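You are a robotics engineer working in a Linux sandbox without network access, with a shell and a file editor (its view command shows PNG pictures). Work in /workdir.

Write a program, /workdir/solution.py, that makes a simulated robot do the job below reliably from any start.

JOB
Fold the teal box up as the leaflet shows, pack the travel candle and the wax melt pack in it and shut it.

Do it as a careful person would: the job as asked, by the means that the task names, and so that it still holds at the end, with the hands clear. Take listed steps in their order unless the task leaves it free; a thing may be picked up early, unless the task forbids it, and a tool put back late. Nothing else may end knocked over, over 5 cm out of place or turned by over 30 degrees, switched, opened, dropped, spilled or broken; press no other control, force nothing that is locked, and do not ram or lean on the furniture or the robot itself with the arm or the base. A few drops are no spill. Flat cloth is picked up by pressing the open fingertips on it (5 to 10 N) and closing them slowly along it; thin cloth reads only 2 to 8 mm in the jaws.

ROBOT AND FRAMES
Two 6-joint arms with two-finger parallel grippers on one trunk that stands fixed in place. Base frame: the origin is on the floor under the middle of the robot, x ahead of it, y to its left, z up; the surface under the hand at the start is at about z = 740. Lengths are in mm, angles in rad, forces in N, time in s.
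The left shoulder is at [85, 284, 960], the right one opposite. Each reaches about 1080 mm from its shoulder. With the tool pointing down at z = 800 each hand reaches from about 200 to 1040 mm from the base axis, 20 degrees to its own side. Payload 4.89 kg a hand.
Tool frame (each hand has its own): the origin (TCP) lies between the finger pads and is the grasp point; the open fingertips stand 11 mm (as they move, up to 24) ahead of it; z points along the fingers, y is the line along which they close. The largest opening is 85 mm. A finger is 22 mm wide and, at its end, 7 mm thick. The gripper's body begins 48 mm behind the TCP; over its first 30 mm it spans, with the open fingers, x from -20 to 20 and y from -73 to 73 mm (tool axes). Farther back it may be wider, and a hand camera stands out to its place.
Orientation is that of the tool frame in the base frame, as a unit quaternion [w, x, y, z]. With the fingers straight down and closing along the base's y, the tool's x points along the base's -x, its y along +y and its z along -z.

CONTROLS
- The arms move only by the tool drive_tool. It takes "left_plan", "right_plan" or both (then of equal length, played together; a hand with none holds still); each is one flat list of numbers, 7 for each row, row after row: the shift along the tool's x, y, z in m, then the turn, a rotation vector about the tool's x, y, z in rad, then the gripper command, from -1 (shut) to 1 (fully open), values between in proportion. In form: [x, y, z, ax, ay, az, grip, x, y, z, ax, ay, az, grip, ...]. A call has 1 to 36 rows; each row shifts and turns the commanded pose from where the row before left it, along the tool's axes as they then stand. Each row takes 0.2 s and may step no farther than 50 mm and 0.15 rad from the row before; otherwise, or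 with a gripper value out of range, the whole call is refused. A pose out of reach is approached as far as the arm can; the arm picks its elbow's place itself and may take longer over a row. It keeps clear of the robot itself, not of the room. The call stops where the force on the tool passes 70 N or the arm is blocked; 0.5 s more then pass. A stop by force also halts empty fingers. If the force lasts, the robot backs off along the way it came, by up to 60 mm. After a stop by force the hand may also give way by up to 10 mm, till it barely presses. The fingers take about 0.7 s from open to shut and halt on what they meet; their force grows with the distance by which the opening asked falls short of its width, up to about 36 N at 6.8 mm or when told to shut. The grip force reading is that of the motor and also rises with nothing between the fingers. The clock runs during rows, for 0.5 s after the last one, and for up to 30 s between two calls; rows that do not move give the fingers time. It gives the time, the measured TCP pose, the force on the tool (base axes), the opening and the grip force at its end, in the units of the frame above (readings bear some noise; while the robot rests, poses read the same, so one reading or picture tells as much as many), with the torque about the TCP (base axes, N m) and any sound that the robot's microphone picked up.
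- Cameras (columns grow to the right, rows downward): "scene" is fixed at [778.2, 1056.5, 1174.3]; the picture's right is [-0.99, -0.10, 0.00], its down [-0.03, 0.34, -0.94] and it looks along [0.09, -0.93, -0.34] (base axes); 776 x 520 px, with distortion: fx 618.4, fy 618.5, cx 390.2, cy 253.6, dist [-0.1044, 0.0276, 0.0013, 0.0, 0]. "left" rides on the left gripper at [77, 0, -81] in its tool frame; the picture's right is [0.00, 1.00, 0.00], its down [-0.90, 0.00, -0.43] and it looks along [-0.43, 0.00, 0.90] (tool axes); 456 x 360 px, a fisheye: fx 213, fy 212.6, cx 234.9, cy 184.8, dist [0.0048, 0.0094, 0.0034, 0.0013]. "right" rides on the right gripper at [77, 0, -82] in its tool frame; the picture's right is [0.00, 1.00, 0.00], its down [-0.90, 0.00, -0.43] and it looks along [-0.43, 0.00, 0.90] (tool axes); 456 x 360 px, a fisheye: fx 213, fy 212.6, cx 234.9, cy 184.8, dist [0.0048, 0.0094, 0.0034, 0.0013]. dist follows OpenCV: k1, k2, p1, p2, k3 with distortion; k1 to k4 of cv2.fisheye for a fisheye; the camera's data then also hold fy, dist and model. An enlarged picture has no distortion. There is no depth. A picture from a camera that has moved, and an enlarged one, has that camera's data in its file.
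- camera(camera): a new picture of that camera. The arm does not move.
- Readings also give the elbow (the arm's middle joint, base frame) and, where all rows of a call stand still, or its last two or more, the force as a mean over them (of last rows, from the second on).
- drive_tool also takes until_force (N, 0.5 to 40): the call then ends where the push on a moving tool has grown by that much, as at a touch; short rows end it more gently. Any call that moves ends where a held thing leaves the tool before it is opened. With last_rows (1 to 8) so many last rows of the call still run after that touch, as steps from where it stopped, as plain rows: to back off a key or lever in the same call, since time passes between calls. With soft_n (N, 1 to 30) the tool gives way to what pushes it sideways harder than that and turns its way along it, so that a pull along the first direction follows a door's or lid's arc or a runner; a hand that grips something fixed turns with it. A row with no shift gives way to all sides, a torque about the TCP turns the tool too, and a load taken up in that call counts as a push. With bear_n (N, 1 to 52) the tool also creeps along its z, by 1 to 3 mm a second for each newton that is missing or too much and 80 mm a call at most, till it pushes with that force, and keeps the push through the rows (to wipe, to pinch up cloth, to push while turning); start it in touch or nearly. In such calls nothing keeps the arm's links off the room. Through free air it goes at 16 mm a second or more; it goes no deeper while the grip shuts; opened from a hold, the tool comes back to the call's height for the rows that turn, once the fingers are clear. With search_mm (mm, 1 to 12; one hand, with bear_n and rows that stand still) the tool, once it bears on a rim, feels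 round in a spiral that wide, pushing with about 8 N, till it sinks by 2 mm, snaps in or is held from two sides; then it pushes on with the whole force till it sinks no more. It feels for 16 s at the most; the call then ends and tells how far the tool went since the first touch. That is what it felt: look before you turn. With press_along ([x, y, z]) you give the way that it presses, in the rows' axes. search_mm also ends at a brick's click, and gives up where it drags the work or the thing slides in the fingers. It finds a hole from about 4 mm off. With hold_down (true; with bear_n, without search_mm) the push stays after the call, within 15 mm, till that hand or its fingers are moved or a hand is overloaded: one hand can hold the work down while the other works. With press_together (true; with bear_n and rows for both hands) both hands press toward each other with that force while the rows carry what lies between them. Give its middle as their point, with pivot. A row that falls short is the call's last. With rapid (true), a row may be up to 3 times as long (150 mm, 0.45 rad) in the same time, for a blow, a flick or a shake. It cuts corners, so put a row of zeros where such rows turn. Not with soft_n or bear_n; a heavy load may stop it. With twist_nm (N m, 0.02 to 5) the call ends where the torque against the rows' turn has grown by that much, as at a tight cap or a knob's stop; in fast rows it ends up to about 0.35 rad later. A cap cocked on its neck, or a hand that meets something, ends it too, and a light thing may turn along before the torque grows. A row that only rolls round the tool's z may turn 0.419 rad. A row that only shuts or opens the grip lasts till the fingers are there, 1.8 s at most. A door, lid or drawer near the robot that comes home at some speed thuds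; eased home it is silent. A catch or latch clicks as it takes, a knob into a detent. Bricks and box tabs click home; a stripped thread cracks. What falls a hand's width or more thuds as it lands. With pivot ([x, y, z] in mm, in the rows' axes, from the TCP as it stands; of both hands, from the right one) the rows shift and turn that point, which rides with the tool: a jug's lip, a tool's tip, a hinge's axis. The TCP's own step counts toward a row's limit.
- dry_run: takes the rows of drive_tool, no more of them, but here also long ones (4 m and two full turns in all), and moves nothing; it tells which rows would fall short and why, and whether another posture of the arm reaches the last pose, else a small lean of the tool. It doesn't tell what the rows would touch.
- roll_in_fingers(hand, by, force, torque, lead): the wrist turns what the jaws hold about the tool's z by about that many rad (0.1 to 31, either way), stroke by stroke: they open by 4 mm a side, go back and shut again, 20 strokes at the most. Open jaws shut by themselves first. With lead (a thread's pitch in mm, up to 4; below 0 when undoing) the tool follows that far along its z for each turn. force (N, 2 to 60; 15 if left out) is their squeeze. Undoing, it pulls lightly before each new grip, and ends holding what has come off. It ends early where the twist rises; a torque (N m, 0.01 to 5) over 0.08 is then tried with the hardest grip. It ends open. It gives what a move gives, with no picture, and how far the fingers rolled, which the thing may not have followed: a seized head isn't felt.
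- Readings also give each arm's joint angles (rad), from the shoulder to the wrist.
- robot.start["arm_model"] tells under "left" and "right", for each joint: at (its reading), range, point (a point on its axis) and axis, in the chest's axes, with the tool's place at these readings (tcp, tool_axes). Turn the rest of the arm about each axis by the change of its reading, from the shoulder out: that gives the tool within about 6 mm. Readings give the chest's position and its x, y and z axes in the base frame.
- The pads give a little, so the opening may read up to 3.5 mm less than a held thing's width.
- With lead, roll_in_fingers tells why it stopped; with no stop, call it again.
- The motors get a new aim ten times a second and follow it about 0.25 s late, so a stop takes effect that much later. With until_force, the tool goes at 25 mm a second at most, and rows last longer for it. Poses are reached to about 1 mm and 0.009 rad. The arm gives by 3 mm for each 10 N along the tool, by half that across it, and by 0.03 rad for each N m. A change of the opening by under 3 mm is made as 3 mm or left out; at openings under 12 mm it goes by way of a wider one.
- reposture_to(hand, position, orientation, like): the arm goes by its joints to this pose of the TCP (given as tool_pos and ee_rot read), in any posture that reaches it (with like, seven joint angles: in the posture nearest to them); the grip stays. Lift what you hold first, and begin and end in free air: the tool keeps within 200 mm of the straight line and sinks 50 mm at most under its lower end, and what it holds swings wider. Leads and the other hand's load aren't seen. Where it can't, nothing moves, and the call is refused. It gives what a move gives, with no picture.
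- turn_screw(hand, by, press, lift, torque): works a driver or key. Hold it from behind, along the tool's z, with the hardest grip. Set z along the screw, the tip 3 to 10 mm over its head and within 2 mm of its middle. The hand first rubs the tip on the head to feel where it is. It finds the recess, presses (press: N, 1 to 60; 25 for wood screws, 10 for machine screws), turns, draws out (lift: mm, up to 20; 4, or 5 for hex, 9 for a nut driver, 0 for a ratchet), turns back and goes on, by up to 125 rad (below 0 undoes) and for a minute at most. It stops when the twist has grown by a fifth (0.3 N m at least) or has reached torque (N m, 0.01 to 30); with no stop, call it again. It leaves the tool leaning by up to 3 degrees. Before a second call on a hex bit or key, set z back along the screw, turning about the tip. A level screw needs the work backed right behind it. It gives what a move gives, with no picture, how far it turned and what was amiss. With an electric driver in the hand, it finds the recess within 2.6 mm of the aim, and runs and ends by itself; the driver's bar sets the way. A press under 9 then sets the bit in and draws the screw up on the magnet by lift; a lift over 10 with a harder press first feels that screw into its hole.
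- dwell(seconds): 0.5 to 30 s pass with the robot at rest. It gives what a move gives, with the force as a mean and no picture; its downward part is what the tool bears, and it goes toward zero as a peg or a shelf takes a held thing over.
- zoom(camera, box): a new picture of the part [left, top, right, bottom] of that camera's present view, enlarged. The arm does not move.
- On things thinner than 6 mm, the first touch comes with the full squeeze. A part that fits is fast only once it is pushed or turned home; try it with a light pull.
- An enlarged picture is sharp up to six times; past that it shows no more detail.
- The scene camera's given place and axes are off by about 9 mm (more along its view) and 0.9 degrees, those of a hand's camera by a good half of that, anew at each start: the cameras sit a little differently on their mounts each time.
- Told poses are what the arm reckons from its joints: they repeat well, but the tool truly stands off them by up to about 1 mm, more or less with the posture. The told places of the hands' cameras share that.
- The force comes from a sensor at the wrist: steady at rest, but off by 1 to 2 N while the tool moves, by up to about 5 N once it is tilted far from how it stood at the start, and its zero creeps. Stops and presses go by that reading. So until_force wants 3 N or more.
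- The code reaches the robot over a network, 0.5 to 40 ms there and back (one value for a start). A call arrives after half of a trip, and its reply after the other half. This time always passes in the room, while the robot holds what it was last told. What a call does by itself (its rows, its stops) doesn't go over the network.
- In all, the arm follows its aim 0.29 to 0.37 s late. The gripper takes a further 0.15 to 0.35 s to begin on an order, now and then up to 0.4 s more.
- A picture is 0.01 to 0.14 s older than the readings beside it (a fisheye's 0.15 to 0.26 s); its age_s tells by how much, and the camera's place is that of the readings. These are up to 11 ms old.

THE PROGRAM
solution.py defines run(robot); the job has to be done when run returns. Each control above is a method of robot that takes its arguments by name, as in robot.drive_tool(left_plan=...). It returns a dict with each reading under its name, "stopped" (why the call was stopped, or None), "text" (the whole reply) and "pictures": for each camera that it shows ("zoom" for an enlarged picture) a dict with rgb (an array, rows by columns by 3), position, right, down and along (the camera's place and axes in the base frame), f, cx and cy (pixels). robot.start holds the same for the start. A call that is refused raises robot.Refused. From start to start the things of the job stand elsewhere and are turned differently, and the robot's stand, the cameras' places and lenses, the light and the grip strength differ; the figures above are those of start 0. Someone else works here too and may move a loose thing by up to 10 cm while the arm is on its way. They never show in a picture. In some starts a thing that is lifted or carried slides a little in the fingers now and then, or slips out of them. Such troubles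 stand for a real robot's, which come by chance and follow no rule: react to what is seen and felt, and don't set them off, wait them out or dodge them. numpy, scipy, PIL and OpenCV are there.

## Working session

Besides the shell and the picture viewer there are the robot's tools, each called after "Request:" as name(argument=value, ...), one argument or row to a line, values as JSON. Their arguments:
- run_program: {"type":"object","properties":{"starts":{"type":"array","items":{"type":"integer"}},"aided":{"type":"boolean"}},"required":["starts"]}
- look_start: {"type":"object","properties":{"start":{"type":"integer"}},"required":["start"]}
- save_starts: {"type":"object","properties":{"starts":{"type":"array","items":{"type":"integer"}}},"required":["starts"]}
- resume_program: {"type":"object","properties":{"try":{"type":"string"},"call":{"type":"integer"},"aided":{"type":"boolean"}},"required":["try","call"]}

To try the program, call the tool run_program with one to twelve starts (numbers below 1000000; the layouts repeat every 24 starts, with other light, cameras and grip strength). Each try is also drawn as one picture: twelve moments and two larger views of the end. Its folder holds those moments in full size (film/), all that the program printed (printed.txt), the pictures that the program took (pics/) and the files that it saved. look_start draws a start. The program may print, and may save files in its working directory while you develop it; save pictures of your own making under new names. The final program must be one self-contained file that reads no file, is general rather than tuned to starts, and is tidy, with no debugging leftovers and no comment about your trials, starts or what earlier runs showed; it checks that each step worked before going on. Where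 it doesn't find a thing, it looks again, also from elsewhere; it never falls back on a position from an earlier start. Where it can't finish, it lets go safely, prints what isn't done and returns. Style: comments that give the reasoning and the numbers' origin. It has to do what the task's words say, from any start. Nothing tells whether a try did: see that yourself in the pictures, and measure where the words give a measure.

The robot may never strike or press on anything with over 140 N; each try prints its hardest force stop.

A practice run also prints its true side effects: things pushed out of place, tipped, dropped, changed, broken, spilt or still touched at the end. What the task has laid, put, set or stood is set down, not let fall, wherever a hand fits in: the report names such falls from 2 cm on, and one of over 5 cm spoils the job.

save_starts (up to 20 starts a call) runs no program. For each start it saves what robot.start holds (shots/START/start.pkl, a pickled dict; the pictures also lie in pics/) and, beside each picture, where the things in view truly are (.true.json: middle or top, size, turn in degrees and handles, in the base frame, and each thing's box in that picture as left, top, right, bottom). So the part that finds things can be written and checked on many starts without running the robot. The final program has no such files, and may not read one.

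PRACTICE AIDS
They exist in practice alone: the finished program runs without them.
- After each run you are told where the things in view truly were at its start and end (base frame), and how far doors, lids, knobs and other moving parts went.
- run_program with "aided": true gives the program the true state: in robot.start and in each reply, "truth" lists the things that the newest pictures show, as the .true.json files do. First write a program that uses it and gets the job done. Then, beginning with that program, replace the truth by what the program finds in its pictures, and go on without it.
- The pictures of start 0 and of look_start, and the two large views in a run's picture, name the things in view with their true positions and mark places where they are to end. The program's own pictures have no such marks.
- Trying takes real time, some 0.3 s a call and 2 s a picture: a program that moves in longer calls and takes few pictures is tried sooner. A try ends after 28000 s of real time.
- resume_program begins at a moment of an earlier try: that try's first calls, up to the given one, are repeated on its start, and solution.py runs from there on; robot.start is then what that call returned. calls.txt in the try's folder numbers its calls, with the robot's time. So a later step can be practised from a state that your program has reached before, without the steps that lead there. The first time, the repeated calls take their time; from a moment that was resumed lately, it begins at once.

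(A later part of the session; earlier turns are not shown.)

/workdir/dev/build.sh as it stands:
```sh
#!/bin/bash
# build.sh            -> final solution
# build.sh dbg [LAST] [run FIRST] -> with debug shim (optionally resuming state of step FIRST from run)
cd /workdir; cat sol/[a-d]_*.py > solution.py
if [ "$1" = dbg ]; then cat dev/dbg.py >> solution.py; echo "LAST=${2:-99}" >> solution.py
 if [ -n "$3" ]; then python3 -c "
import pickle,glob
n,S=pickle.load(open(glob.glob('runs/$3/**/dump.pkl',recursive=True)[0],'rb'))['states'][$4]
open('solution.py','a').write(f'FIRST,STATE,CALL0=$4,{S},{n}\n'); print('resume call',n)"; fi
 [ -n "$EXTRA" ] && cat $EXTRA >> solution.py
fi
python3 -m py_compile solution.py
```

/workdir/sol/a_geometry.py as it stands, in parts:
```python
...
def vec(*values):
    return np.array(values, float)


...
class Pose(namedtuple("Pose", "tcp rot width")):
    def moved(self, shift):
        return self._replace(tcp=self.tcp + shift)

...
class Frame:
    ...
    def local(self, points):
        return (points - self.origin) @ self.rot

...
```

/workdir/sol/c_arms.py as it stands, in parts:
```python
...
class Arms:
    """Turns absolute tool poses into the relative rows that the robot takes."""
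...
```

```bash
cd /workdir; sed -n 330,660p sol/d_job.py; cat dev/dbg.py
```

```text
            arms.go("left", start.pose(grip, rot, 0), rest=4)
            if 7 < arms.width("left") < 13:
                arms.go("left", *[frame.pose(grip, rot, 0) for frame in between(start, goal, centre, 18)], step=15)
                self.box = Box(goal, self.box.angles)
            arms.go("left", arms.sent["left"].opened(28), rest=4)
        arms.go("left", arms.raised("left", 170))
        self.rest()
        self.locate()

    def bring(self, goal, tolerance, centre=vec(0, 0, 0)):
        if self.box.angles["front wall"] < 45:
            return self.slide(goal, tolerance)
        for _ in range(4):
            if self.off_goal(goal) < tolerance:
                return
            self.drag(goal, centre)
        raise Trouble("the box could not be moved into place")


# ---------------------------------------------------------------- folding

class Folder(Mover):
    """A crease springs back to about 0.58 of the angle at which it was held for some seconds, so
    what has to stand by itself at 90 degrees is first bent to 160 or more."""

    def station(self, which):
        """Where the box is worked on. The table's edge runs under its y = -8 or y = 150."""
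        return {"front": Frame(self.edge + 8, 0, -90), "back": Frame(self.edge + 150, 0, 90),
                "shut": Frame(self.edge + 120, -30, 0)}[which]

    def stand_by(self, y, *sides):
        """Hands to either side of the box, above its walls and beyond its lid, cameras on it."""
        self.arms.travel({self.hand_on(side): [self.arms.raised(self.hand_on(side), 90),
                                               self.frame.pose((side * 160, y, 100), from_side(side, 35))]
                          for side in sides or (-1, 1)})

    def prepare(self, station, y):
        """See that the box is still at its station, and stand by."""
        self.stand_by(y)
        self.locate()
        if self.off_goal(self.station(station)) > 13:
            self.bring(self.station(station), 7)
            self.stand_by(y)

    def hold(self, side, x, y, force, lean=35, back=0):
        """Press the card to the table with shut fingers, and see that it has not been moved."""
        hand, rot = self.hand_on(side), from_side(side, lean, back)
        self.arms.travel({hand: [self.frame.pose((x, y, 85), rot), self.frame.pose((x, y, 24), rot)]})
        views = self.views(hand)
        box = fit_box(self.box, views, sorted(self.loose))
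        # A single close view is good to about 5 mm, less than the two from the sides.
        if not agrees(box, views, 25) or self.off_goal(box.frame) > 10:
            raise Trouble("the box has been moved")
        if not self.arms.feel(hand, self.frame.pose((x, y, 0), rot), step=4) or self.arms.sent[hand].tip[2] > TABLE + 18:
            raise Trouble("the card was not where the hand felt for it")
        self.arms.bear(hand, force)

    def swing(self, side, hinge, path, peak, seconds, back_to, reach_in=30):
        """Come at a panel from the side, carry it along `path(angle)` to `peak` and let it come back."""
        hand = self.hand_on(side)

        def arc(a, b):
            return [path(angle) for angle in np.linspace(a, b, 2 + int(abs(b - a) / 8))]

        start = self.box.angles[hinge]
        start -= 5 if start < 10 and start > -10 else 14
        outside = self.frame.shifted(path(start), side * reach_in, 0, 0)
        self.arms.travel({hand: [outside.moved(max(70, TABLE + 100 - outside.tip[2]) * Z), outside]})
        self.loose.add(hinge)
        self.arms.go(hand, *arc(start, min(peak, 125)), step=8)
        if peak > 125:
            self.arms.go(hand, *arc(125, peak), step=3)
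        self.arms.wait(seconds)
        self.expect({hinge: 0.55 * peak})
        if back_to is not None:
            self.arms.go(hand, *arc(peak, back_to), self.frame.shifted(path(back_to), side * reach_in, 0, 0), step=15)

    def against(self, name, spot, rot, hinge=None):
        """The path on which shut fingers bear on a panel's outer face as a hinge turns."""
        frame, angles = self.frame, self.box.angles
        return lambda a: frame.pose(bearing(name, {**angles, hinge or name: a}, spot(a), rot(a)), rot(a))

    def until(self, name, low, high, fold, y, also=None):
        """Fold a panel and look, until it stands between two angles."""
        for attempt in itertools.count():
            if low <= self.box.angles[name] <= high:
                return
            if attempt == 3:
                raise Trouble(f"the {name} stands at {self.box.angles[name]:.0f} degrees")
            fold(attempt)
            self.stand_by(y)
            self.locate({name: (-9, 120), **(also or {})})

    def raise_sides(self):
        self.bring(self.station("front"), 6)
        for side in (1, -1):
            name, ears = named(side, "side"), [named(side, part) for part in ("front ear", "back ear")]

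            def fold(attempt):
                self.prepare("front", -10)
                self.hold(-side, -side * 10, 25, 30)
                # The finger's flat flank lifts the overhanging end, then pushes at the middle.
                self.swing(side, name, self.against(name, lambda a: (
                    side * np.interp(a, [0, 70], [124, 114]), np.interp(a, [60, 120], [-45, 5])),
                    lambda a: from_side(side, 45)), 170 + 3 * attempt, 5, 75)
                # Bent that far, the side drives its ears against the flat walls and splays them.
                self.loose.update(ears)
                self.expect(dict.fromkeys(ears, -32))

            self.until(name, 83, 104, fold, -10, dict.fromkeys(ears, (-60, 9)))

    def turn_in_ears(self, end, station):
        for side in (-1, 1):
            name = named(side, "front ear" if end < 0 else "back ear")

            def fold(attempt):
                self.prepare(station, 30 * end)
                self.hold(-side, -side * 16, 11 - 11 * end, 25, 28)
                # Leaning away from the ear, the finger meets it with its tip and not its knuckle.
                # It rises on the way, to carry a front ear's lower corner over the slot.
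                self.swing(side, name, self.against(
                    name, lambda a: (side * np.interp(a, [40, 110, 150], [96, 104, 99]), end * 98),
                    lambda a: from_side(side, np.interp(a, [90, 150], [20, 5]), end * 20)), 159 + 4 * attempt, 3, 50, 10)

            self.until(name, 80, 110, fold, 30 * end)

    def lock_front(self):
        """Raise the front wall, roll the inner wall over the ears and squeeze its tabs to the slots."""
        self.prepare("front", -10)
        self.hold(-1, -10, 18, 38, 30, 28)
        arms, hand, frame = self.arms, self.hand_on(1), self.frame
        self.swing(1, "front wall", self.against("front wall", lambda a: (np.interp(a, [0, 60], [82, 70]), -96),
                                                 lambda a: from_side(1, 45, -5)), 92, 3, None, 40)

        def rolling(angle):
            """Open jaws, the inner finger on the inner wall; the wall top takes most of the bend at first."""
            rot, top = from_side(1, 10, np.interp(angle, [20, 120], [-15, 0])), min(0.6 * angle, 85)
            angles = {"front wall": 90, "wall top": top, "inner wall": angle - top}
            return frame.pose(bearing("inner wall", angles, (15, -143), rot, ONE_FINGER) - 22.5 * rot[:, 1], rot, 45)

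        def astride(y, z, width):
            return frame.pose((15, y, z), from_side(1, 10), width)

        # Meanwhile the wall sinks back to 50 degrees; the fingers go round it and take it up again.
        arms.go(hand, frame.shifted(arms.sent[hand], 5, -55, 0), *[
            frame.shifted(rolling(0), x, -62, -27).opened(0) for x in (75, 0)], rolling(0), step=15)
        arms.go(hand, *[rolling(angle) for angle in range(20, 141, 10)], step=8)
        # The tabs scrape over the base. Only a squeeze right down at their tips, with a slight
        # pull up, has the leverage to get them across.
        arms.go(hand, astride(-55.5, 12, 45), astride(-59.5, 7, 45), step=2, rest=3)
        for y, z in ((-59, 9), (-62, 12), (-60, 13), (-64, 10)):
            arms.go(hand, astride(-58, 7, 28), step=2, rest=4)
            arms.go(hand, astride(y, z, 0), step=2, rest=12)
            if arms.width(hand) < 11.5:  # wall, ear and inner wall are 9.8 mm together
                break
        else:
            raise Trouble("the inner wall's tabs did not reach their slots")
        arms.go(hand, astride(-60.6, 9, 30), step=3, rest=5)
        arms.go(hand, astride(-60.6, 90, 30))
        front = ["front wall"] + [named(side, part) for side in (-1, 1) for part in ("side", "front ear")]
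        self.loose.difference_update(front)
        self.expect({**dict.fromkeys(front, 90), "wall top": 78, "inner wall": 102})
        self.stand_by(-10)
        self.locate()

    def seat_tabs(self):
        """With the front wall over the table, press on its top until both tabs have clicked."""
        self.bring(self.station("back"), 8, vec(0, 60, 0))
        hand, rot = self.hand_on(-1), from_side(-1, 10)
        for x in (0, -44, 44):  # the middle, then right over each tab
            self.prepare("back", 0)
            self.arms.travel({hand: [self.frame.pose((x, -58, z), rot) for z in (100, 56)]})
            self.arms.feel(hand, self.frame.pose((x, -58, 40), rot), step=3)
            self.arms.bear(hand, 20)
            self.arms.go(hand, self.arms.raised(hand, 100))
            if self.arms.clicks >= 2:
                self.expect({"wall top": 88, "inner wall": 92})
                return
        raise Trouble("the tabs did not click into their slots")

    def lift_lid(self, panel, edge, seconds):
        """Swing the back wall upright by the lid's overhanging edge."""
        self.prepare("back", 60)
        self.hold(-1, -5, -2, 40, 5, -10)  # midway between the front wall and the rising lid
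        self.stand_by(195, 1)
        self.swing(1, "back wall", self.against(panel, lambda a: (np.interp(a, [0, 70], [edge + 1, edge - 14]), 192),
                                                lambda a: from_side(1, 45, 8), "back wall"), 98, seconds, 25, 55)
        self.loose.add("lid")

    def raise_back(self):
        self.until("back wall", 25, 70, lambda _: self.lift_lid("right lid wing", 110, 0.5), 60)

    def fold_lid(self):
        """Crease the wings and the flap. They need the table behind the lid, so it is laid down for that."""
        self.prepare("back", 60)
        self.hold(-1, -5, -2, 25, 5, -10)
        hand, rot = self.hand_on(1), from_side(1, 35)
        self.arms.travel({hand: [self.frame.pose(tip, rot) for tip in ((170, 135, 150), (10, 135, 150), (10, 135, 90))]})
        self.arms.go(hand, self.frame.pose((10, 135, 22), rot), step=10)
        self.arms.feel(hand, self.frame.pose((10, 135, 0), rot), step=4)
        self.arms.bear(hand, 20)
        self.arms.wait(6)
        self.expect({"back wall": 3, "lid": 0})

        def crease(name, side, spot, back, peak, seconds, back_to):
            self.prepare("back", 160)
            self.expect({"back wall": 0, "lid": 0})
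            self.hold(-side, -side * 10, 135, 35)
            self.swing(side, name, self.against(name, spot, lambda a: from_side(side, 45, back)), peak, seconds, back_to, 35)

        for side in (-1, 1):
            name = named(side, "lid wing")
            self.until(name, 86, 108, lambda attempt: crease(name, side, lambda a: (
                side * np.interp(a, [0, 70], [111.5, 103]), np.interp(a, [60, 120], [192, 172])),
                0, 170 + 4 * attempt, 4, 80), 160)
        # The flap is left springy: pressing on the inner wall, it is all that keeps the lid shut.
        self.until("lid flap", 28, 72, lambda attempt: crease(
            "lid flap", 1, lambda a: (np.interp(a, [0, 50], [62, 54]), 249), 5, 100 + 5 * attempt, 3, 30), 160)
        self.until("back wall", 35, 70, lambda _: self.lift_lid("lid", 78, 3), 60)

    def pack_goods(self):
        self.prepare("back", 30)
        self.rest()
        for item, other in ((CANDLE, WAX), (WAX, CANDLE)):
            self.pack(item, other)

    def shut(self):
        """Close the lid with the left hand while the right one stops the box, then tucks the flap in."""
        self.bring(self.station("shut"), 10)
        arms, frame, span = self.arms, self.frame, 55.0
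        hinge = vec(0, 64, 42.8)

        def along_lid(gap):
            """Unit vectors along the lid and out of its top, when it stands `gap` degrees open."""
            return spin(X, -gap) @ -Y, spin(X, -gap) @ Z

        def straddle(gap, push=0):
            """Middle, tilt and reach of open jaws with one tip on the lid and one on the back wall."""
            along, up = along_lid(gap)
            face, rear = hinge + 1.5 * up, vec(0, 65.5 - push, 36)
            ahead = (face - rear) @ along
            reach = np.sqrt(ahead ** 2 - (face - rear) @ (face - rear) + span ** 2) - ahead
            front = face + reach * along
            return (front + rear) / 2, np.degrees(np.arctan2(front[2] - rear[2], rear[1] - front[1])), reach

        def closing(gap, push=0):
            middle, tilt, _ = straddle(gap, push)
            return frame.pose(middle, aim(180, tilt, 90), span)

        _, tilt, reach = straddle(45)

        def pushing(tip):
            return frame.pose(tip + spin(X, -tilt) @ Y * span / 2, aim(180, tilt, 90), span)

        def raising(gap):
            along, up = along_lid(gap)
            return pushing(hinge + reach * along + up * (1.5 + max(0, 7 * np.sin(np.radians(gap - tilt)))))

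        def tucker(y, z, lean=30):
            """The right hand's fingers, 30 mm apart, with the edge of their flanks at this place."""
            return frame.pose(vec(0, y, z) - 11 * spin(X, lean) @ Y, aim(90, lean, -90), 30)

        def on_flap(gap, bend):
            turn, shift = fold_up({"back wall": 90, "lid": 90 - gap, "lid flap": bend})["lid flap"]
            return (shift + turn @ vec(0, 247, 0))[1:]

        behind = pushing(vec(0, 215, 78))
        arms.travel({"right": [tucker(-110, 120, 40), tucker(-80, 36, 40), tucker(-66, 36, 40)],
                     "left": [frame.shifted(behind, 0, 20, 110), frame.shifted(behind, 0, 20, 0), behind]})
        arms.go("left", raising(90), step=12)
        arms.go("left", *[raising(gap) for gap in np.linspace(82, 45, 6)], closing(38, 1), closing(30, 1), step=5)
        bend = self.box.angles["lid flap"] - 10
        y, z = on_flap(30, bend)
        arms.go("right", tucker(-110, 45, 40), tucker(-110, z + 10), tucker(y, z + 10), tucker(y, z), step=15)
        arms.go("right", *[tucker(*on_flap(30, b)) for b in np.linspace(bend, 105, 9)], step=5)
        # The flap is kept bent past square until its edge is down behind the front wall.
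        arms.move({"left": [closing(gap) for gap in (24, 18, 15, 11)],
                   "right": [tucker(*on_flap(24, 106)), tucker(-50, 55), tucker(-51, 52.5), tucker(-52.5, 52.5)]}, step=2)
        arms.go("right", tucker(-80, 58), step=5)
        arms.go("left", closing(5), closing(0), step=2)
        arms.wait(4)
        arms.move({"left": [frame.shifted(closing(0), 0, 8, 8), frame.shifted(closing(0), 0, 60, 120)],
                   "right": [tucker(-140, 140)]}, step=8)
        self.expect({"back wall": 90, "lid": 90, "lid flap": 90})
        self.rest()
        arms.wait(5)
        self.locate({"back wall": (30, 93), "lid": (30, 96), "lid flap": (30, 96)})
        if self.box.angles["back wall"] + self.box.angles["lid"] < 170:
            raise Trouble("the lid did not stay shut")


STEPS = (
    ("find the box and the goods", Folder.survey),
    ("put the goods aside", Folder.clear_the_way),
    ("raise the sides", Folder.raise_sides),
    ("turn in the front ears", lambda job: job.turn_in_ears(-1, "front")),
    ("roll the front wall over", Folder.lock_front),
    ("press its tabs home", Folder.seat_tabs),
    ("turn in the back ears", lambda job: job.turn_in_ears(1, "back")),
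    ("raise the back wall", Folder.raise_back),
    ("fold the lid's wings and flap", Folder.fold_lid),
    ("pack the candle and the wax melts", Folder.pack_goods),
    ("shut the lid", Folder.shut),
)


def attempt(job, title, step):
    """Try a step up to three times. Each begins from what the cameras show, so it can be repeated."""
    for number in range(3):
        try:
            if number:
                job.take_stock()
            step(job)
            return True
        except (Trouble, job.robot.Refused) as trouble:
            print(f"Could not {title}: {trouble}")
            with contextlib.suppress(Trouble, job.robot.Refused):
                job.let_go()
    return False


def run(robot):
    job = Folder(robot)
    for number, (title, step) in enumerate(STEPS):
        if not attempt(job, title, step):
            print("Not done: " + "; ".join(title for title, _ in STEPS[number:]))
            return
    print("The box is folded, packed and shut.")


# ======== DEBUG SHIM ========
import pickle, time, traceback, base64
SH={'left side':'LS','right side':'RS','left front ear':'LF','right front ear':'RF','left back ear':'LB','right back ear':'RB','front wall':'FW','wall top':'WT','inner wall':'IW','back wall':'BW','lid':'LID','left lid wing':'LW','right lid wing':'RW','lid flap':'FL'}
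class Spy:
    def __init__(s,r,n0): s.r=r; s.start=r.start; s.Refused=r.Refused; s.n=n0; s.T={}; s.t=0; s.pics=[]; s.up(r.start)
    def up(s,o):
        s.now={t['name']:t for t in o.get('truth',[])}; s.T.update(s.now); s.t=o.get('time',s.t)
    def frc(s,o,kw={}):
        t=tbox(s); F=t.frame if t else BASE; out=f'   c{s.n} t{s.t:.0f}'
        for h in HANDS:
            w,x,y,z=o[h+'_ee_rot']; p=Pose(vec(*o[h+'_tool_pos']),Rotation.from_quat([x,y,z,w]).as_matrix(),min(85,o[h+'_grip_width']))
            out+=' %s(%.0f,%.0f,%.0f)w%.0f F(%.0f,%.0f,%.0f)'%(h[0].upper(),*F.local(p.tip),p.width,*(vec(*o[h+'_ft_force'])@F.rot))
        if t: out+=' box(%.0f,%.0f,%.0f)'%(*F.origin[:2],F.yaw)+(f" tilt{s.T['teal box']['tilt']}" if s.T['teal box'].get('tilt') else '')+''.join(f' {SH[k]}{t.angles[k]:.0f}' for k in SH if k in WATCH)
        print(out)
    def __getattr__(s,k):
        def f(**kw):
            s.n+=1; o=getattr(s.r,k)(**kw)
            if k!='dry_run': s.up(o)
            if o.get('heard'): print(f'   c{s.n} HEARD',o['heard'])
            if o.get('stopped') and 'as was asked' not in o['stopped']: print(f'   c{s.n} STOP',o['stopped'][:150])
            if k in('drive_tool','dwell') and (VERB>2 or max(np.linalg.norm(o[h+'_ft_force']) for h in HANDS)>52): s.frc(o,kw)
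            if k=='dry_run' and 'fall short' in o['text'] and VERB>1: print('   dry',o['text'][:160].replace('\n',' '))
            return o
        return f
VERB=1; WATCH=[]
def tbox(spy):
    T=spy.T
    if 'teal box' not in T: return None
    b=T['teal box']; A=dict.fromkeys(NAMES,0.); A.update({k:T['teal box '+k]['now'] for k in SH if 'teal box '+k in T})
    return Box(Frame(*b['centre'][:2],b['yaw']),A)
def report(job,tag,views=None):
    spy=job.robot; t=tbox(spy); b=job.box; o=f'c{spy.n} t{spy.t:.0f} {tag} ({b.frame.origin[0]-job.edge:.0f},{b.frame.origin[1]:.0f},{b.frame.yaw:.0f})'
    if views: sp=support(b,views)>.4; o+=f' sup{sp.mean():.2f}/{len(sp)}'
    if t:
        o+=' err(%.1f,%.1f,%.1f)'%(*t.frame.local(b.frame.origin)[:2],wrap(b.frame.yaw-t.frame.yaw))
        if spy.T['teal box'].get('tilt'): o+=f" tilt{spy.T['teal box']['tilt']}"
    for k,v in SH.items():
        e=b.angles[k]
        if t and 'teal box '+k in spy.now and (k in job.loose or abs(e-t.angles[k])>3): o+=f' {v}{t.angles[k]:.0f}'+(f'[{e:.0f}]' if abs(e-t.angles[k])>2 else '')
        elif not t and k in job.loose: o+=f' {v}{e:.0f}'
    print(o)
def state(job):
    return dict(mounts={h:np.round(m,3).tolist() for h,m in job.mounts.items()},edge=job.edge and float(job.edge),box=job.box and ([round(float(x),2) for x in (*job.frame.origin[:2],job.frame.yaw)],{k:round(float(v),1) for k,v in job.box.angles.items()}),places={i.name:p and [round(float(x),1) for x in (*p.origin[:2],p.yaw)] for i,p in job.places.items()},loose=sorted(job.loose),clicks=job.arms.clicks,widths={h:float(p.width) for h,p in job.arms.sent.items()})
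def restore(job,S):
    job.mounts={h:np.array(m) for h,m in S['mounts'].items()}; job.edge=S['edge']; job.box=Box(Frame(*S['box'][0]),S['box'][1]); job.loose=set(S['loose']); job.arms.clicks=S['clicks']
    job.places={i:S['places'][i.name] and Frame(*S['places'][i.name]) for i in(CANDLE,WAX)}
    for h,w in S['widths'].items(): job.arms.sent[h]=job.arms.sent[h].opened(w)
class Dbg(Folder):
    def views(s,*hands):
        vs=Folder.views(s,*hands); spy=s.robot; s.seen=vs
        spy.pics.append(dict(n=spy.n,state=state(s),truth=dict(spy.T),poses={h:tuple(s.arms.measured(h)) for h in HANDS},views=[dict(hand=v.hand,png=cv2.imencode('.png',v.rgb.astype(np.uint8))[1],told=v.told,focal=v.focal,centre=v.centre,bend=v.bend) for v in vs]))
        return vs
    def locate(s,scan=None):
        v=Folder.locate(s,scan)
        if scan or VERB>1 or not hasattr(s,'lastf') or s.off_goal(s.lastf)>3: report(s,'loc',v)
        s.lastf=s.frame; return v
    def hold(s,*a,**k):
        Folder.hold(s,*a,**k)
        if VERB>1: report(s,'held',s.seen)
    def survey(s):
        Folder.survey(s); report(s,f'survey edge {s.edge}'); print('   mounts',{h:np.round(m,1).tolist() for h,m in s.mounts.items()}); s.itemrep()
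    def itemrep(s):
        o=''
        for i,p in s.places.items():
            t=s.robot.T.get(i.name); o+=f' {i.name[:3]}'+(str(np.round([*p.origin[:2]],0).tolist()) if p else ' None')
            if p and t: o+=f" err{np.round(p.origin[:2]-t['centre'][:2],0).tolist()}"+(f",{wrap(p.yaw-t['yaw'],180):.0f}" if i is WAX else '')+f" z{t['centre'][2]-740:.0f}"+(f" TILT{t['tilt']}" if t['tilt'] else '')
        print(f'   c{s.robot.n} items'+o)
    def pick(s,item):
        h=Folder.pick(s,item); print(f'   c{s.robot.n} picked {item.name} {h} w{s.arms.width(h)} F{s.arms.last[h+"_finger_force"]} lean{np.degrees(np.arccos(min(1,-s.arms.sent[h].rot[2,2]))):.0f}'); return h
    def fetch(s,*a):
        Folder.fetch(s,*a); s.itemrep()
FIRST,LAST,STATE,CALL0=0,99,None,0
LOUD={}; MAXT=2
def run(robot):
    spy=Spy(robot,CALL0); job=Dbg(spy); job.troubles=0; S={}; t0=time.time()
    if STATE: restore(job,STATE)
    try:
        for k,(title,step) in enumerate(STEPS):
            if k<FIRST or k>LAST: continue
            globals().update(VERB=3 if k in LOUD else 1,WATCH=[n for n in SH if SH[n] in LOUD.get(k,'').split()])
            S[k]=(spy.n,state(job)); print(f'## {k} {title} c{spy.n} t{spy.t:.0f} real{time.time()-t0:.0f}')
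            def one(job):
                try: (getattr(job,step.__name__) if step.__name__!='<lambda>' else lambda:step(job))()
                except Trouble as e:
                    print(f'   c{spy.n} TROUBLE at',' < '.join(f'{f.name}:{f.lineno}' for f in traceback.extract_tb(e.__traceback__)[:0:-1] if f.name not in('move','go','travel')))
                    if job.box: report(job,'trouble')
                    job.troubles+=1
                    if job.troubles>MAXT: raise RuntimeError(str(e))
                    raise
            if not attempt(job,title,one): raise RuntimeError('gave up')
        S[LAST+1]=(spy.n,state(job)); print(f'## done c{spy.n} t{spy.t:.0f} real{time.time()-t0:.0f}')
    except Exception as e:
        print('FAILED',repr(e)); print(' < '.join(f'{f.name}:{f.lineno}' for f in traceback.extract_tb(e.__traceback__)[::-1]))
        if job.box: report(job,'end')
    pickle.dump(dict(states=S,pics=spy.pics),open('dump.pkl','wb'))
```

```bash
cd /workdir; ls runs | tail -8; ls runs/044_start19; sed -n 266,305p runs/044_start19/calls.txt | cut -c1-260; grep -A12 '## 9' runs/044_start19/printed.txt; grep -A25 '## 9' runs/044_start13/printed.txt
```

```text
043_start1
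043_start13
043_start4
043_start6
044_start1
044_start13
044_start19
044_start9
calls.txt
dump.pkl
film
film.png
pics
printed.txt
solution.py
266 538.3 s camera
267 538.3 s camera
268 540.9 s drive_tool
269 540.9 s camera
270 540.9 s camera
271 545.4 s drive_tool
272 545.5 s dry_run
273 548.1 s drive_tool
274 548.1 s camera
275 549.5 s drive_tool
276 552.2 s drive_tool
277 554.5 s drive_tool
278 559.4 s drive_tool
279 562.7 s drive_tool
280 564.8 s drive_tool
281 566.8 s drive_tool
282 566.9 s camera
283 570.9 s drive_tool
284 570.9 s dry_run
285 573.5 s drive_tool
286 573.6 s camera
287 575.0 s drive_tool
288 577.7 s drive_tool
289 579.9 s drive_tool
290 584.4 s drive_tool
291 587.9 s drive_tool
292 590.0 s drive_tool
293 592.0 s drive_tool
294 592.1 s camera
295 595.1 s drive_tool
296 596.6 s drive_tool
297 596.6 s camera
298 596.6 s camera
299 601.7 s drive_tool
300 603.8 s drive_tool
301 605.8 s drive_tool
302 610.1 s drive_tool
303 612.4 s drive_tool
304 614.1 s drive_tool
305 617.5 s drive_tool
## 9 pack the candle and the wax melts c267 t538 real2025
   c277 picked travel candle left w52.8 F21.3 lean0
   c283 items tra[631.0, 38.0] err[-2.0, 5.0] z17 wax[590.0, -340.0] err[2.0, -3.0],0 z11
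   c289 picked wax melt pack right w42.0 F9.4 lean0
   c295 items tra[631.0, 38.0] err[-2.0, 5.0] z17 wax[633.0, -33.0] err[5.0, -1.0],-1 z14
## 10 shut the lid c295 t595 real2216
   c296 t597 L(328,101,200)w0 F(-0,0,0) R(-332,91,200)w0 F(-0,-1,0) box(637,1,89) BW45 LID1 LW93 RW94 FL43
c298 t597 loc (159,3,-271) sup0.93/420 err(1.6,-2.5,0.4) LB88[84] RB88[84] BW45 LID1 LW93[91] RW94[90] FL43[38]
   c299 t602 L(6,-63,57)w28 F(0,-0,1) R(-332,91,200)w0 F(0,-0,0) box(637,1,89) BW45 LID1 LW93 RW94 FL43
   c300 t604 L(6,-63,22)w28 F(0,0,0) R(-332,91,200)w0 F(-0,-0,0) box(637,1,89) BW45 LID1 LW93 RW94 FL43
   c301 t606 L(5,-61,21)w10 F(0,-0,1) R(-333,93,200)w0 F(0,-0,0) box(639,2,89) BW44 LID0 LW93 RW94 FL43
   c302 t610 L(4,-62,21)w10 F(0,1,0) R(-60,-301,200)w0 F(0,0,-0) box(600,-29,0) BW44 LID0 LW93 RW94 FL43
   c303 t612 L(4,-61,22)w28 F(0,0,0) R(-60,-300,200)w0 F(0,0,0) box(600,-30,0) BW44 LID0 LW93 RW94 FL43
## 9 pack the candle and the wax melts c325 t602 real2270
   c335 picked travel candle left w52.7 F6.3 lean0
   c341 items tra[775.0, 37.0] err[1.0, 4.0] z17 wax[737.0, -340.0] err[4.0, -1.0],0 z11
   c359 picked wax melt pack right w41.5 F8.2 lean0
   c365 items tra[775.0, 37.0] err[1.0, 4.0] z17 wax[776.0, -37.0] err[3.0, -1.0],-1 z14
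## 10 shut the lid c365 t680 real2558
   c366 t681 L(332,93,200)w0 F(-0,0,-1) R(-328,92,199)w0 F(0,-0,0) box(781,-2,90) BW45 LID1 LW94 RW95 FL55
c368 t681 loc (153,-3,-270) sup0.93/466 err(-0.7,0.2,-0.1) LB88[84] RB88[83] WT85[88] BW45 LID1 LW94[24] RW95[93] FL55[52]
   c369 t686 L(3,-59,58)w28 F(0,1,-0) R(-327,92,199)w0 F(1,-1,-0) box(781,-2,90) BW45 LID1 LW94 RW95 FL55
   c370 t688 L(3,-60,22)w28 F(-0,1,0) R(-328,93,199)w0 F(1,-1,-0) box(781,-2,90) BW45 LID1 LW94 RW95 FL55
   c371 t690 L(3,-61,21)w10 F(1,0,-0) R(-328,91,199)w0 F(0,-0,-0) box(780,-2,90) BW44 LID1 LW94 RW95 FL55
   c372 t695 L(4,-61,21)w10 F(0,1,-1) R(-60,-301,199)w0 F(0,1,-0) box(748,-29,0) BW44 LID0 LW94 RW95 FL55
   c373 t697 L(4,-61,22)w28 F(0,1,-1) R(-59,-301,199)w0 F(1,1,-0) box(748,-29,0) BW44 LID0 LW94 RW95 FL55
   c374 t698 L(4,-61,169)w28 F(-0,0,-1) R(-59,-301,199)w0 F(-0,1,0) box(748,-29,0) BW44 LID0 LW94 RW95 FL55
   c375 t702 L(-59,360,200)w0 F(-0,0,-1) R(-61,-300,200)w0 F(-0,0,-1) box(748,-29,0) BW44 LID0 LW94 RW95 FL55
c377 t702 loc (119,-28,-360) sup0.81/397 err(-1.1,1.3,0.1) LB88[66] WT85[88] BW44[46] LID0 LW94[54] RW95[98] FL55[51]
   c378 t707 L(-2,232,57)w55 F(-1,1,-1) R(-1,-74,29)w30 F(-1,-1,-0) box(748,-28,0) BW44 LID0 LW94 RW95 FL55
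   c379 t710 L(-0,88,71)w55 F(-0,3,-1) R(-1,-74,30)w30 F(-1,-1,-0) box(748,-28,0) BW87 LID4 LW94 RW95 FL55
   c380 t713 L(-0,43,53)w55 F(-1,4,0) R(-1,-74,30)w30 F(-2,-2,-0) box(748,-28,0) BW91 LID57 LW94 RW95 FL55
   c381 t716 L(-0,46,52)w55 F(-1,1,1) R(-1,-68,93)w30 F(-0,-0,0) box(748,-31,0) BW91 LID56 LW94 RW95 FL57
   c382 t719 L(-0,44,53)w55 F(-0,3,0) R(-1,-55,74)w30 F(-1,-3,1) box(748,-29,0) BW88 LID61 LW94 RW95 FL100
   c383 t723 L(0,40,47)w56 F(-0,3,4) R(-1,-63,46)w30 F(0,-2,-2) box(748,-28,0) BW89 LID77 LW94 RW95 FL95
   c384 t725 L(0,40,47)w56 F(-0,2,4) R(-2,-90,53)w30 F(-0,-0,-1) box(748,-28,0) BW89 LID77 LW94 RW95 FL95
   c385 t726 L(-0,39,41)w55 F(0,1,0) R(-1,-89,53)w30 F(-0,-0,-1) box(748,-28,0) BW89 LID90 LW94 RW95 FL90
   c386 t731 L(0,40,41)w55 F(-0,1,0) R(-1,-88,53)w30 F(-0,-0,-1) box(748,-29,0) BW88 LID90 LW94 RW95 FL89
   c387 t737 L(0,101,160)w55 F(-0,0,-1) R(-1,-147,135)w30 F(-1,-0,-1) box(748,-30,0) BW87 LID92 LW94 RW95 FL88
```

```bash
cd /workdir; cat runs/044_start9/printed.txt | cut -c1-250 | head -40; tail -15 runs/044_start1/printed.txt | cut -c1-250; cat dev/off.py; cat dev/show.py; cat dev/mock.py
```

```text
## 0 find the box and the goods c0 t0 real0
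c10 t14 survey edge 529.0 (135,-179,139) err(0.9,1.6,0.2)
   mounts {'left': [1.5, -2.6, -2.4, -0.2, -0.8, -0.2], 'right': [0.8, 0.1, -0.5, 0.4, 0.6, 0.4]}
   c10 items tra[953.0, -55.0] err[4.0, 3.0] z14 wax[960.0, -257.0] err[3.0, -1.0],-1 z11
## 1 put the goods aside c10 t14 real48
   c19 picked travel candle right w52.4 F18.0 lean15
   c26 items tra[717.0, -460.0] err[3.0, 2.0] z14 wax[960.0, -257.0] err[3.0, -1.0],-1 z11
   c34 picked wax melt pack right w41.6 F15.0 lean15
   c34 TROUBLE at target:802 < fetch:766 < fetch:1335 < park:811 < clear_the_way:818
c34 t55 trouble (135,-179,139) err(0.9,1.6,0.2)
Could not put the goods aside: there is no room to put the wax melt pack aside
c39 t63 loc (136,-178,139) sup0.96/359 err(0.5,1.0,0.1)
   c46 picked wax melt pack right w41.2 F14.7 lean0
   c46 TROUBLE at target:802 < fetch:766 < fetch:1335 < park:811 < clear_the_way:818
c46 t75 trouble (136,-178,139) err(0.5,1.0,0.1)
Could not put the goods aside: there is no room to put the wax melt pack aside
c51 t80 loc (133,-178,139) sup0.85/172 err(2.9,2.4,-0.4)
   c52 TROUBLE at rest:689 < clear_the_way:815
c52 t82 trouble (133,-178,139) err(2.9,2.4,-0.4)
FAILED RuntimeError('an arm was stopped: row 1 (row 1: joint 3 at its end (1 is at the shoulder); short by 9.0 mm and 0.0 rad)')
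one:1352 < attempt:1247 < run:1354
c52 t82 end (133,-178,139) err(2.9,2.4,-0.4)
c245 t432 loc (152,-2,-270) sup0.83/571 err(-0.1,-1.0,0.4) LB90[93] RB90 WT83[88] IW96[92]
## 7 raise the back wall c245 t432 real1623
   c250 TROUBLE at hold:987 < hold:1322 < lift_lid:1118 < <lambda>:1125 < until:1024 < raise_back:1125
c250 t437 trouble (151,-2,-270) err(-0.4,0.5,0.4) LB90[93] RB90 WT83[88] IW96[92]
Could not raise the back wall: the box has been moved
c255 t446 loc (151,-2,-270) sup0.92/506 err(-0.4,0.3,0.4) LB90[86] RB90[88] WT83[88] IW96[92]
   c260 TROUBLE at hold:987 < hold:1322 < lift_lid:1118 < <lambda>:1125 < until:1024 < raise_back:1125
c260 t454 trouble (151,-2,-270) err(-0.4,0.5,0.4) LB90[93] RB90 WT83[88] IW96[92]
Could not raise the back wall: the box has been moved
c265 t463 loc (151,-2,-270) sup0.91/492 err(0.3,0.1,0.5) LB90[86] RB90 WT83[88] IW96[92]
   c270 TROUBLE at hold:987 < hold:1322 < lift_lid:1118 < <lambda>:1125 < until:1024 < raise_back:1125
c270 t471 trouble (150,-3,-270) err(-0.5,0.6,0.3) LB90[93] RB90 WT83[88] IW96[92]
FAILED RuntimeError('the box has been moved')
one:1352 < attempt:1247 < run:1354
c270 t471 end (150,-3,-270) err(-0.5,0.6,0.3) LB90[93] RB90 WT83[88] IW96[92]
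import sys,json,glob,pickle,time
exec(open('/workdir/sol/a_geometry.py').read()); exec(open('/workdir/sol/b_vision.py').read())
def q2R(q): return Rotation.from_quat([q[1],q[2],q[3],q[0]]).as_matrix()
def overlay(box,view,s=2):
    im=view.rgb[...,::-1].copy(); im[view.clear<.5]*=.6; im[view.clear<.5,2]+=50; im=cv2.resize(np.clip(im,0,255).astype(np.uint8),None,fx=s,fy=s,interpolation=cv2.INTER_CUBIC)
    if box is not None:
        r,p,n=visible_rims(box,view); sp=support(box,[view])
        for a,b in zip(p,sp): cv2.circle(im,tuple(int(round(x)) for x in (a+.5)*s-.5),1,(0,255,255) if b>.4 else (0,0,255),-1)
    return im
def sheet(ims,nc=2,fn='/workdir/pics/sheet.png'):
    ims=list(ims)
    while len(ims)%nc: ims.append(ims[0]*0)
    cv2.imwrite(fn,np.vstack([np.hstack(ims[i:i+nc]) for i in range(0,len(ims),nc)]))
def load(run):
    return pickle.load(open(glob.glob(f'/workdir/runs/{run}*/**/dump.pkl',recursive=True)[0],'rb'))
def mkviews(p,mounts=None):
    mounts=mounts or p['state']['mounts']; out=[]
    for v in p['views']:
        pos,ax=v['told']
        pic=dict(rgb=cv2.imdecode(v['png'],1),position=pos,right=ax[:,0],down=ax[:,1],along=ax[:,2],f=v['focal'][0],fy=v['focal'][1],cx=v['centre'][0],cy=v['centre'][1],dist=v['bend'][:-1][::-1])
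        out.append(View(pic,v['hand'],{h:Pose(*q) for h,q in p['poses'].items()},np.array(mounts[v['hand']])))
    return out
def sbox(S): return Box(Frame(*S['box'][0]),dict(S['box'][1]))
def tbox(T):
    b=T['teal box']; A=dict.fromkeys(NAMES,0.); A.update({k:T['teal box '+k]['now'] for k in NAMES if 'teal box '+k in T})
    return Box(Frame(*b['centre'][:2],b['yaw']),A)
import sys
exec(open('/workdir/dev/off.py').read())
D=load(sys.argv[1]); ns=[p['n'] for p in D['pics']]
if len(sys.argv)<3: print(ns); sys.exit()
ims=[]
for a in sys.argv[2:]:
    i=int(np.argmin([abs(n-int(a)) for n in ns])); p=D['pics'][i]
    S=D['pics'][i+1]['state'] if i+1<len(ns) else p['state']
    for v in mkviews(p): ims.append(cv2.resize(overlay(sbox(S) if S['box'] else None,v),None,fx=.75,fy=.75,interpolation=cv2.INTER_AREA)); cv2.putText(ims[-1],f"{p['n']} {v.hand}",(4,16),0,.6,(0,0,255))
sheet(ims,2)
"""kinematic dry run of the folding steps: hand-hand and hand-table clearance per program line"""
import sys,traceback; sys.path.insert(0,'/workdir/dev')
import kin
exec(''.join(open(f'/workdir/sol/{n}.py').read() for n in('a_geometry','b_vision','c_arms')))
exec(compile(open('/workdir/sol/d_job.py').read(),'d_job','exec'))
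exec(open('/workdir/dev/skin.py').read())
class Fake:
    class Refused(Exception): pass
    def __init__(s):
        s.p={h:Pose(vec(600,sg*330,940),aim(180),0.) for h,sg in HANDS.items()}; s.q={h:None for h in HANDS}; s.start=s.reply(); s.worst={}; s.t=0; s.floor=3; s.n=0
    def reply(s,why=None):
        o={'stopped':why,'text':'','heard':'click click'}
        for h,p in s.p.items():
            x,y,z,w=Rotation.from_matrix(p.rot).as_quat(); o.update({h+'_tool_pos':p.tcp,h+'_ee_rot':[w,x,y,z],h+'_grip_width':max(p.width,9.8)})
        return o
    def dry_run(s,**k): return {'text':''}
    def dwell(s,seconds): s.t+=seconds; return s.reply()
    def drive_tool(s,until_force=None,**k):
        plans={h:np.reshape(k[h+'_plan'],(-1,7)) for h in HANDS if h+'_plan' in k}; s.t+=.7; s.n+=1
        where=' < '.join(f'{f.name}:{f.lineno}' for f in reversed(traceback.extract_stack()) if f.filename=='d_job' and f.name not in('<lambda>','fold','until'))
        for i in range(len(list(plans.values())[0])):
            s.t+=.2
            for h,r in plans.items():
                p=s.p[h]; s.p[h]=Pose(p.tcp+p.rot@r[i,:3]*1000,p.rot@cv2.Rodrigues(r[i,3:6])[0],(r[i,6]+1)*42.5)
                if until_force and s.p[h].tip[2]<TABLE+s.floor: return s.reply('as was asked')
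            b={}
            for h,p in s.p.items():
                s.q[h],ok=kin.ARM[h].ik(p.tcp,p.rot,s.q[h]); b[h]=kin.ARM[h].balls(s.q[h],p.width)
                if not ok: s.worst.setdefault(where+' IKFAIL '+h,(-99,''))
            a,c=b['left'],b['right']; d=np.linalg.norm(a[:,None,:3]-c[None,:,:3],axis=2)-a[:,None,3]-c[None,:,3]
            u,v=np.unravel_index(d.argmin(),d.shape); L,R=s.p['left'],s.p['right']
            if d.min()<s.worst.get(where,(LIM,))[0]: s.worst[where]=(round(d.min()),np.round((a[u,:3]-L.tcp)@L.rot).tolist(),np.round((c[v,:3]-R.tcp)@R.rot).tolist())
            if not s.job.quiet:
              g=handgap(L,R) if np.linalg.norm(L.tcp-R.tcp)<260 else 99
              if g<s.worst.get(where+' HANDS',(18,))[0]: s.worst[where+' HANDS']=(g,)
              for h,p in s.p.items():
                j=s.job; boxes=[j.box]; skip=set(j.skip) if h in plans else set()
                if j.moving and h not in plans: boxes=[Box(j.frame,{**j.box.angles,j.moving[0]:a}) for a in np.linspace(*j.moving[1:],5)] if i==0 else []
                elif h not in plans and i: continue
                for b in boxes:
                    for parts,sk in((('pad','back'),skip|({'base','lid','back wall'} if p.tip[2]<TABLE+12 else set())),(('link','body','cam','pack'),skip)):
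                        g=boxgap(b,p,sk,parts); key=f'{where} {h} {g[1:]}'
                        if g[0]<s.worst.get(key,(BLIM,))[0]: s.worst[key]=(g[0],)
        return s.reply()
BLIM=5
LIM=15
class Mock(Folder):
    moving=None; skip=(); quiet=False
    def swing(s,side,hinge,path,peak,*a):
        s.moving=(hinge,s.box.angles[hinge],min(peak,160)); s.skip=carried_by(hinge); b=s.box
        for ang in np.linspace(b.angles[hinge],min(peak,155),8):
            g=boxgap(Box(b.frame,{**b.angles,hinge:ang}),path(ang),(),('link','body','cam','pack'))
            if g[0]<3: s.robot.worst[f'swing {hinge} {ang:.0f} {g[1:]}']=g[:1]
        Folder.swing(s,side,hinge,path,peak,*a); s.moving=None; s.skip=()
    def drag(s,*a):
        s.quiet=True; Folder.drag(s,*a); s.quiet=False
    def views(s,*h): s.robot.t+=.1; return []
    def locate(s,scan=None):
        for n,(lo,hi) in (scan or {}).items():
            if hi>100 and 'flap' not in n and n!='back wall': s.expect({n:90})
        return []
    def bring(s,goal,*a):
        if s.box.angles['front wall']>45: Folder.bring(s,goal,*a)
        s.box=Box(goal,s.box.angles)
fit_box=lambda box,*a,**k:box
agrees=lambda *a:True
if __name__=='__main__':
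  for edge in map(float,sys.argv[1:]):
    r=Fake(); j=r.job=Mock(r); j.edge=edge; j.box=Box(Frame(edge,0,-90),dict.fromkeys(NAMES,0.))
    for k,(title,step) in enumerate(STEPS):
        if k in(0,1,9): continue
        r.worst={}; t=r.t
        try: step(j)
        except Trouble as e: print('TROUBLE',e)
        print('##',edge,k,title,round(r.t-t),'s',r.n)
        for w,v in r.worst.items(): print('   ',v,w)
```

```bash
cd /workdir; head -12 runs/044_start19/printed.txt | cut -c1-200; sed -n 10,45p runs/044_start19/calls.txt | paste - - - ; head -12 runs/044_start13/printed.txt | cut -c1-200; sed -n 10,50p runs/044_start13/calls.txt | paste - - -; sed -n 325,366p runs/044_start13/calls.txt | paste - - -
```

```text
## 0 find the box and the goods c0 t0 real0
c10 t14 survey edge 481.0 (240,-17,-99) err(0.1,1.2,-0.1)
   mounts {'left': [8.2, 7.2, -7.3, 0.8, -1.3, -0.0], 'right': [-4.6, 2.5, 1.4, 0.8, -0.4, 0.0]}
   c10 items tra[792.0, 355.0] err[3.0, -1.0] z14 wax[746.0, -218.0] err[-0.0, -1.0],0 z11
## 1 put the goods aside c10 t14 real52
   c17 picked wax melt pack right w41.7 F9.6 lean0
   c24 items tra[792.0, 355.0] err[3.0, -1.0] z14 wax[590.0, -340.0] err[2.0, -3.0],0 z11
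## 2 raise the sides c24 t42 real122
c28 t45 loc (241,-17,-99) sup0.81/433 err(-0.7,2.2,-0.2)
c37 t62 loc (28,-1,-89) sup0.80/502 err(-0.5,1.0,-0.5)
c50 t76 loc (11,0,-90) sup0.81/466 err(-0.2,1.9,0.2)
c65 t110 loc (11,1,-90) sup0.82/679 err(-0.2,0.7,-0.0) RS90[85] RF-30 RB-30[-32]
10 14.0 s camera	11 19.3 s drive_tool	12 19.3 s dry_run
13 22.0 s drive_tool	14 22.0 s camera	15 23.4 s drive_tool
16 26.1 s drive_tool	17 28.6 s drive_tool	18 28.6 s dry_run
19 31.9 s drive_tool	20 34.5 s drive_tool	21 36.6 s drive_tool
22 38.7 s drive_tool	23 38.7 s camera	24 41.5 s drive_tool
25 41.5 s dry_run	26 45.4 s drive_tool	27 45.4 s camera
28 45.4 s camera	29 47.5 s drive_tool	30 49.2 s drive_tool
31 50.1 s drive_tool	32 51.8 s drive_tool	33 52.7 s drive_tool
34 60.4 s drive_tool	35 62.5 s drive_tool	36 62.5 s camera
37 62.5 s camera	38 62.8 s dry_run	39 64.2 s drive_tool
40 64.3 s camera	41 64.3 s camera	42 66.4 s drive_tool
43 68.1 s drive_tool	44 69.0 s drive_tool	45 70.7 s drive_tool
## 0 find the box and the goods c0 t0 real0
c10 t14 survey edge 628.0 (148,96,22) err(-0.5,1.2,0.2)
   mounts {'left': [-2.2, -0.6, -4.9, -0.7, 0.8, 0.2], 'right': [-2.5, 0.9, 5.9, -0.4, 0.9, -0.2]}
   c10 items tra[1008.0, 90.0] err[3.0, -3.0] z14 wax[1002.0, -76.0] err[0.0, 3.0],2 z11
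## 1 put the goods aside c10 t14 real51
   c25 picked wax melt pack right w42.2 F8.2 lean28
   c32 items tra[1008.0, 90.0] err[3.0, -3.0] z14 wax[737.0, -340.0] err[4.0, -1.0],0 z11
   c42 picked travel candle left w52.7 F20.7 lean28
   c49 items tra[735.0, 458.0] err[1.0, -3.0] z14 wax[737.0, -340.0] err[4.0, -1.0],0 z11
## 2 raise the sides c49 t68 real215
c58 t71 loc (148,96,22) sup0.93/556 err(-0.6,1.0,0.5)
c68 t89 loc (111,-39,-5) sup0.92/584 err(-0.2,0.9,-0.1)
10 13.6 s camera	11 19.0 s drive_tool	12 19.0 s dry_run
13 19.0 s dry_run	14 19.0 s dry_run	15 19.0 s dry_run
16 19.1 s dry_run	17 19.1 s dry_run	18 19.1 s dry_run
19 19.1 s dry_run	20 19.1 s dry_run	21 22.5 s drive_tool
22 22.5 s camera	23 23.8 s drive_tool	24 26.4 s drive_tool
25 28.8 s drive_tool	26 28.8 s dry_run	27 33.8 s drive_tool
28 36.5 s drive_tool	29 38.5 s drive_tool	30 40.5 s drive_tool
31 40.5 s camera	32 42.6 s drive_tool	33 42.6 s dry_run
34 42.6 s dry_run	35 42.6 s dry_run	36 42.7 s dry_run
37 42.7 s dry_run	38 46.0 s drive_tool	39 46.0 s camera
40 47.3 s drive_tool	41 49.9 s drive_tool	42 52.9 s drive_tool
43 53.0 s dry_run	44 58.7 s drive_tool	45 61.3 s drive_tool
46 63.3 s drive_tool	47 65.3 s drive_tool	48 65.3 s camera
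49 67.6 s drive_tool	50 67.7 s dry_run	
325 602.4 s camera	326 605.8 s drive_tool	327 605.8 s camera
328 605.9 s camera	329 610.4 s drive_tool	330 610.4 s dry_run
331 612.4 s drive_tool	332 612.4 s camera	333 613.8 s drive_tool
334 616.4 s drive_tool	335 622.9 s drive_tool	336 628.5 s drive_tool
337 632.0 s drive_tool	338 633.9 s drive_tool	339 635.9 s drive_tool
340 636.0 s camera	341 639.9 s drive_tool	342 639.9 s dry_run
343 641.7 s drive_tool	344 641.7 s camera	345 643.1 s drive_tool
346 645.7 s drive_tool	347 647.9 s drive_tool	348 649.9 s drive_tool
349 652.6 s drive_tool	350 652.7 s dry_run	351 654.5 s drive_tool
352 654.5 s camera	353 656.8 s drive_tool	354 656.8 s dry_run
355 658.8 s drive_tool	356 658.8 s camera	357 660.3 s drive_tool
358 662.9 s drive_tool	359 665.3 s drive_tool	360 669.5 s drive_tool
361 672.9 s drive_tool	362 674.9 s drive_tool	363 676.9 s drive_tool
364 676.9 s camera	365 679.8 s drive_tool	366 681.2 s drive_tool
```

```bash
cd /workdir; python3 - <<'E'
s=open('dev/dbg.py').read()
s=s.replace("""        print(out)
    def __getattr__""","""        if ITEMS:
            for n in('travel candle','wax melt pack'):
                if n in s.now: out+=' %s(%.0f,%.0f,%.0f)'%(n[0],*F.local(vec(*s.now[n]['centre'])))+(f"tilt{s.now[n]['tilt']}" if s.now[n]['tilt'] else '')
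            out+=' ff%.0f,%.0f'%(o['left_finger_force'],o['right_finger_force'])
        print(out)
    def __getattr__""").replace("VERB=1; WATCH=[]","VERB=1; WATCH=[]; ITEMS=False")
open('dev/dbg.py','w').write(s)
E
cat > /tmp/x.py <<'E'
LOUD={9:''}; ITEMS=True
_mv=Arms.move
def slow(self,paths,step=30.0,rest=0,laden=False,**o):
    h=list(paths)[0]
    if len(paths)==1 and len(paths[h])==1 and not laden and not o and paths[h][0].tcp[2]-self.sent[h].tcp[2]>100:
        a=self.sent[h]
        for dz in (10,20,35,50): _mv(self,{h:[a.moved(dz*Z)]},step)
    return _mv(self,paths,step,rest,laden,**o)
Arms.move=slow
E
EXTRA=/tmp/x.py dev/build.sh dbg 9 044_start19 9
```

```text
resume call 267
```

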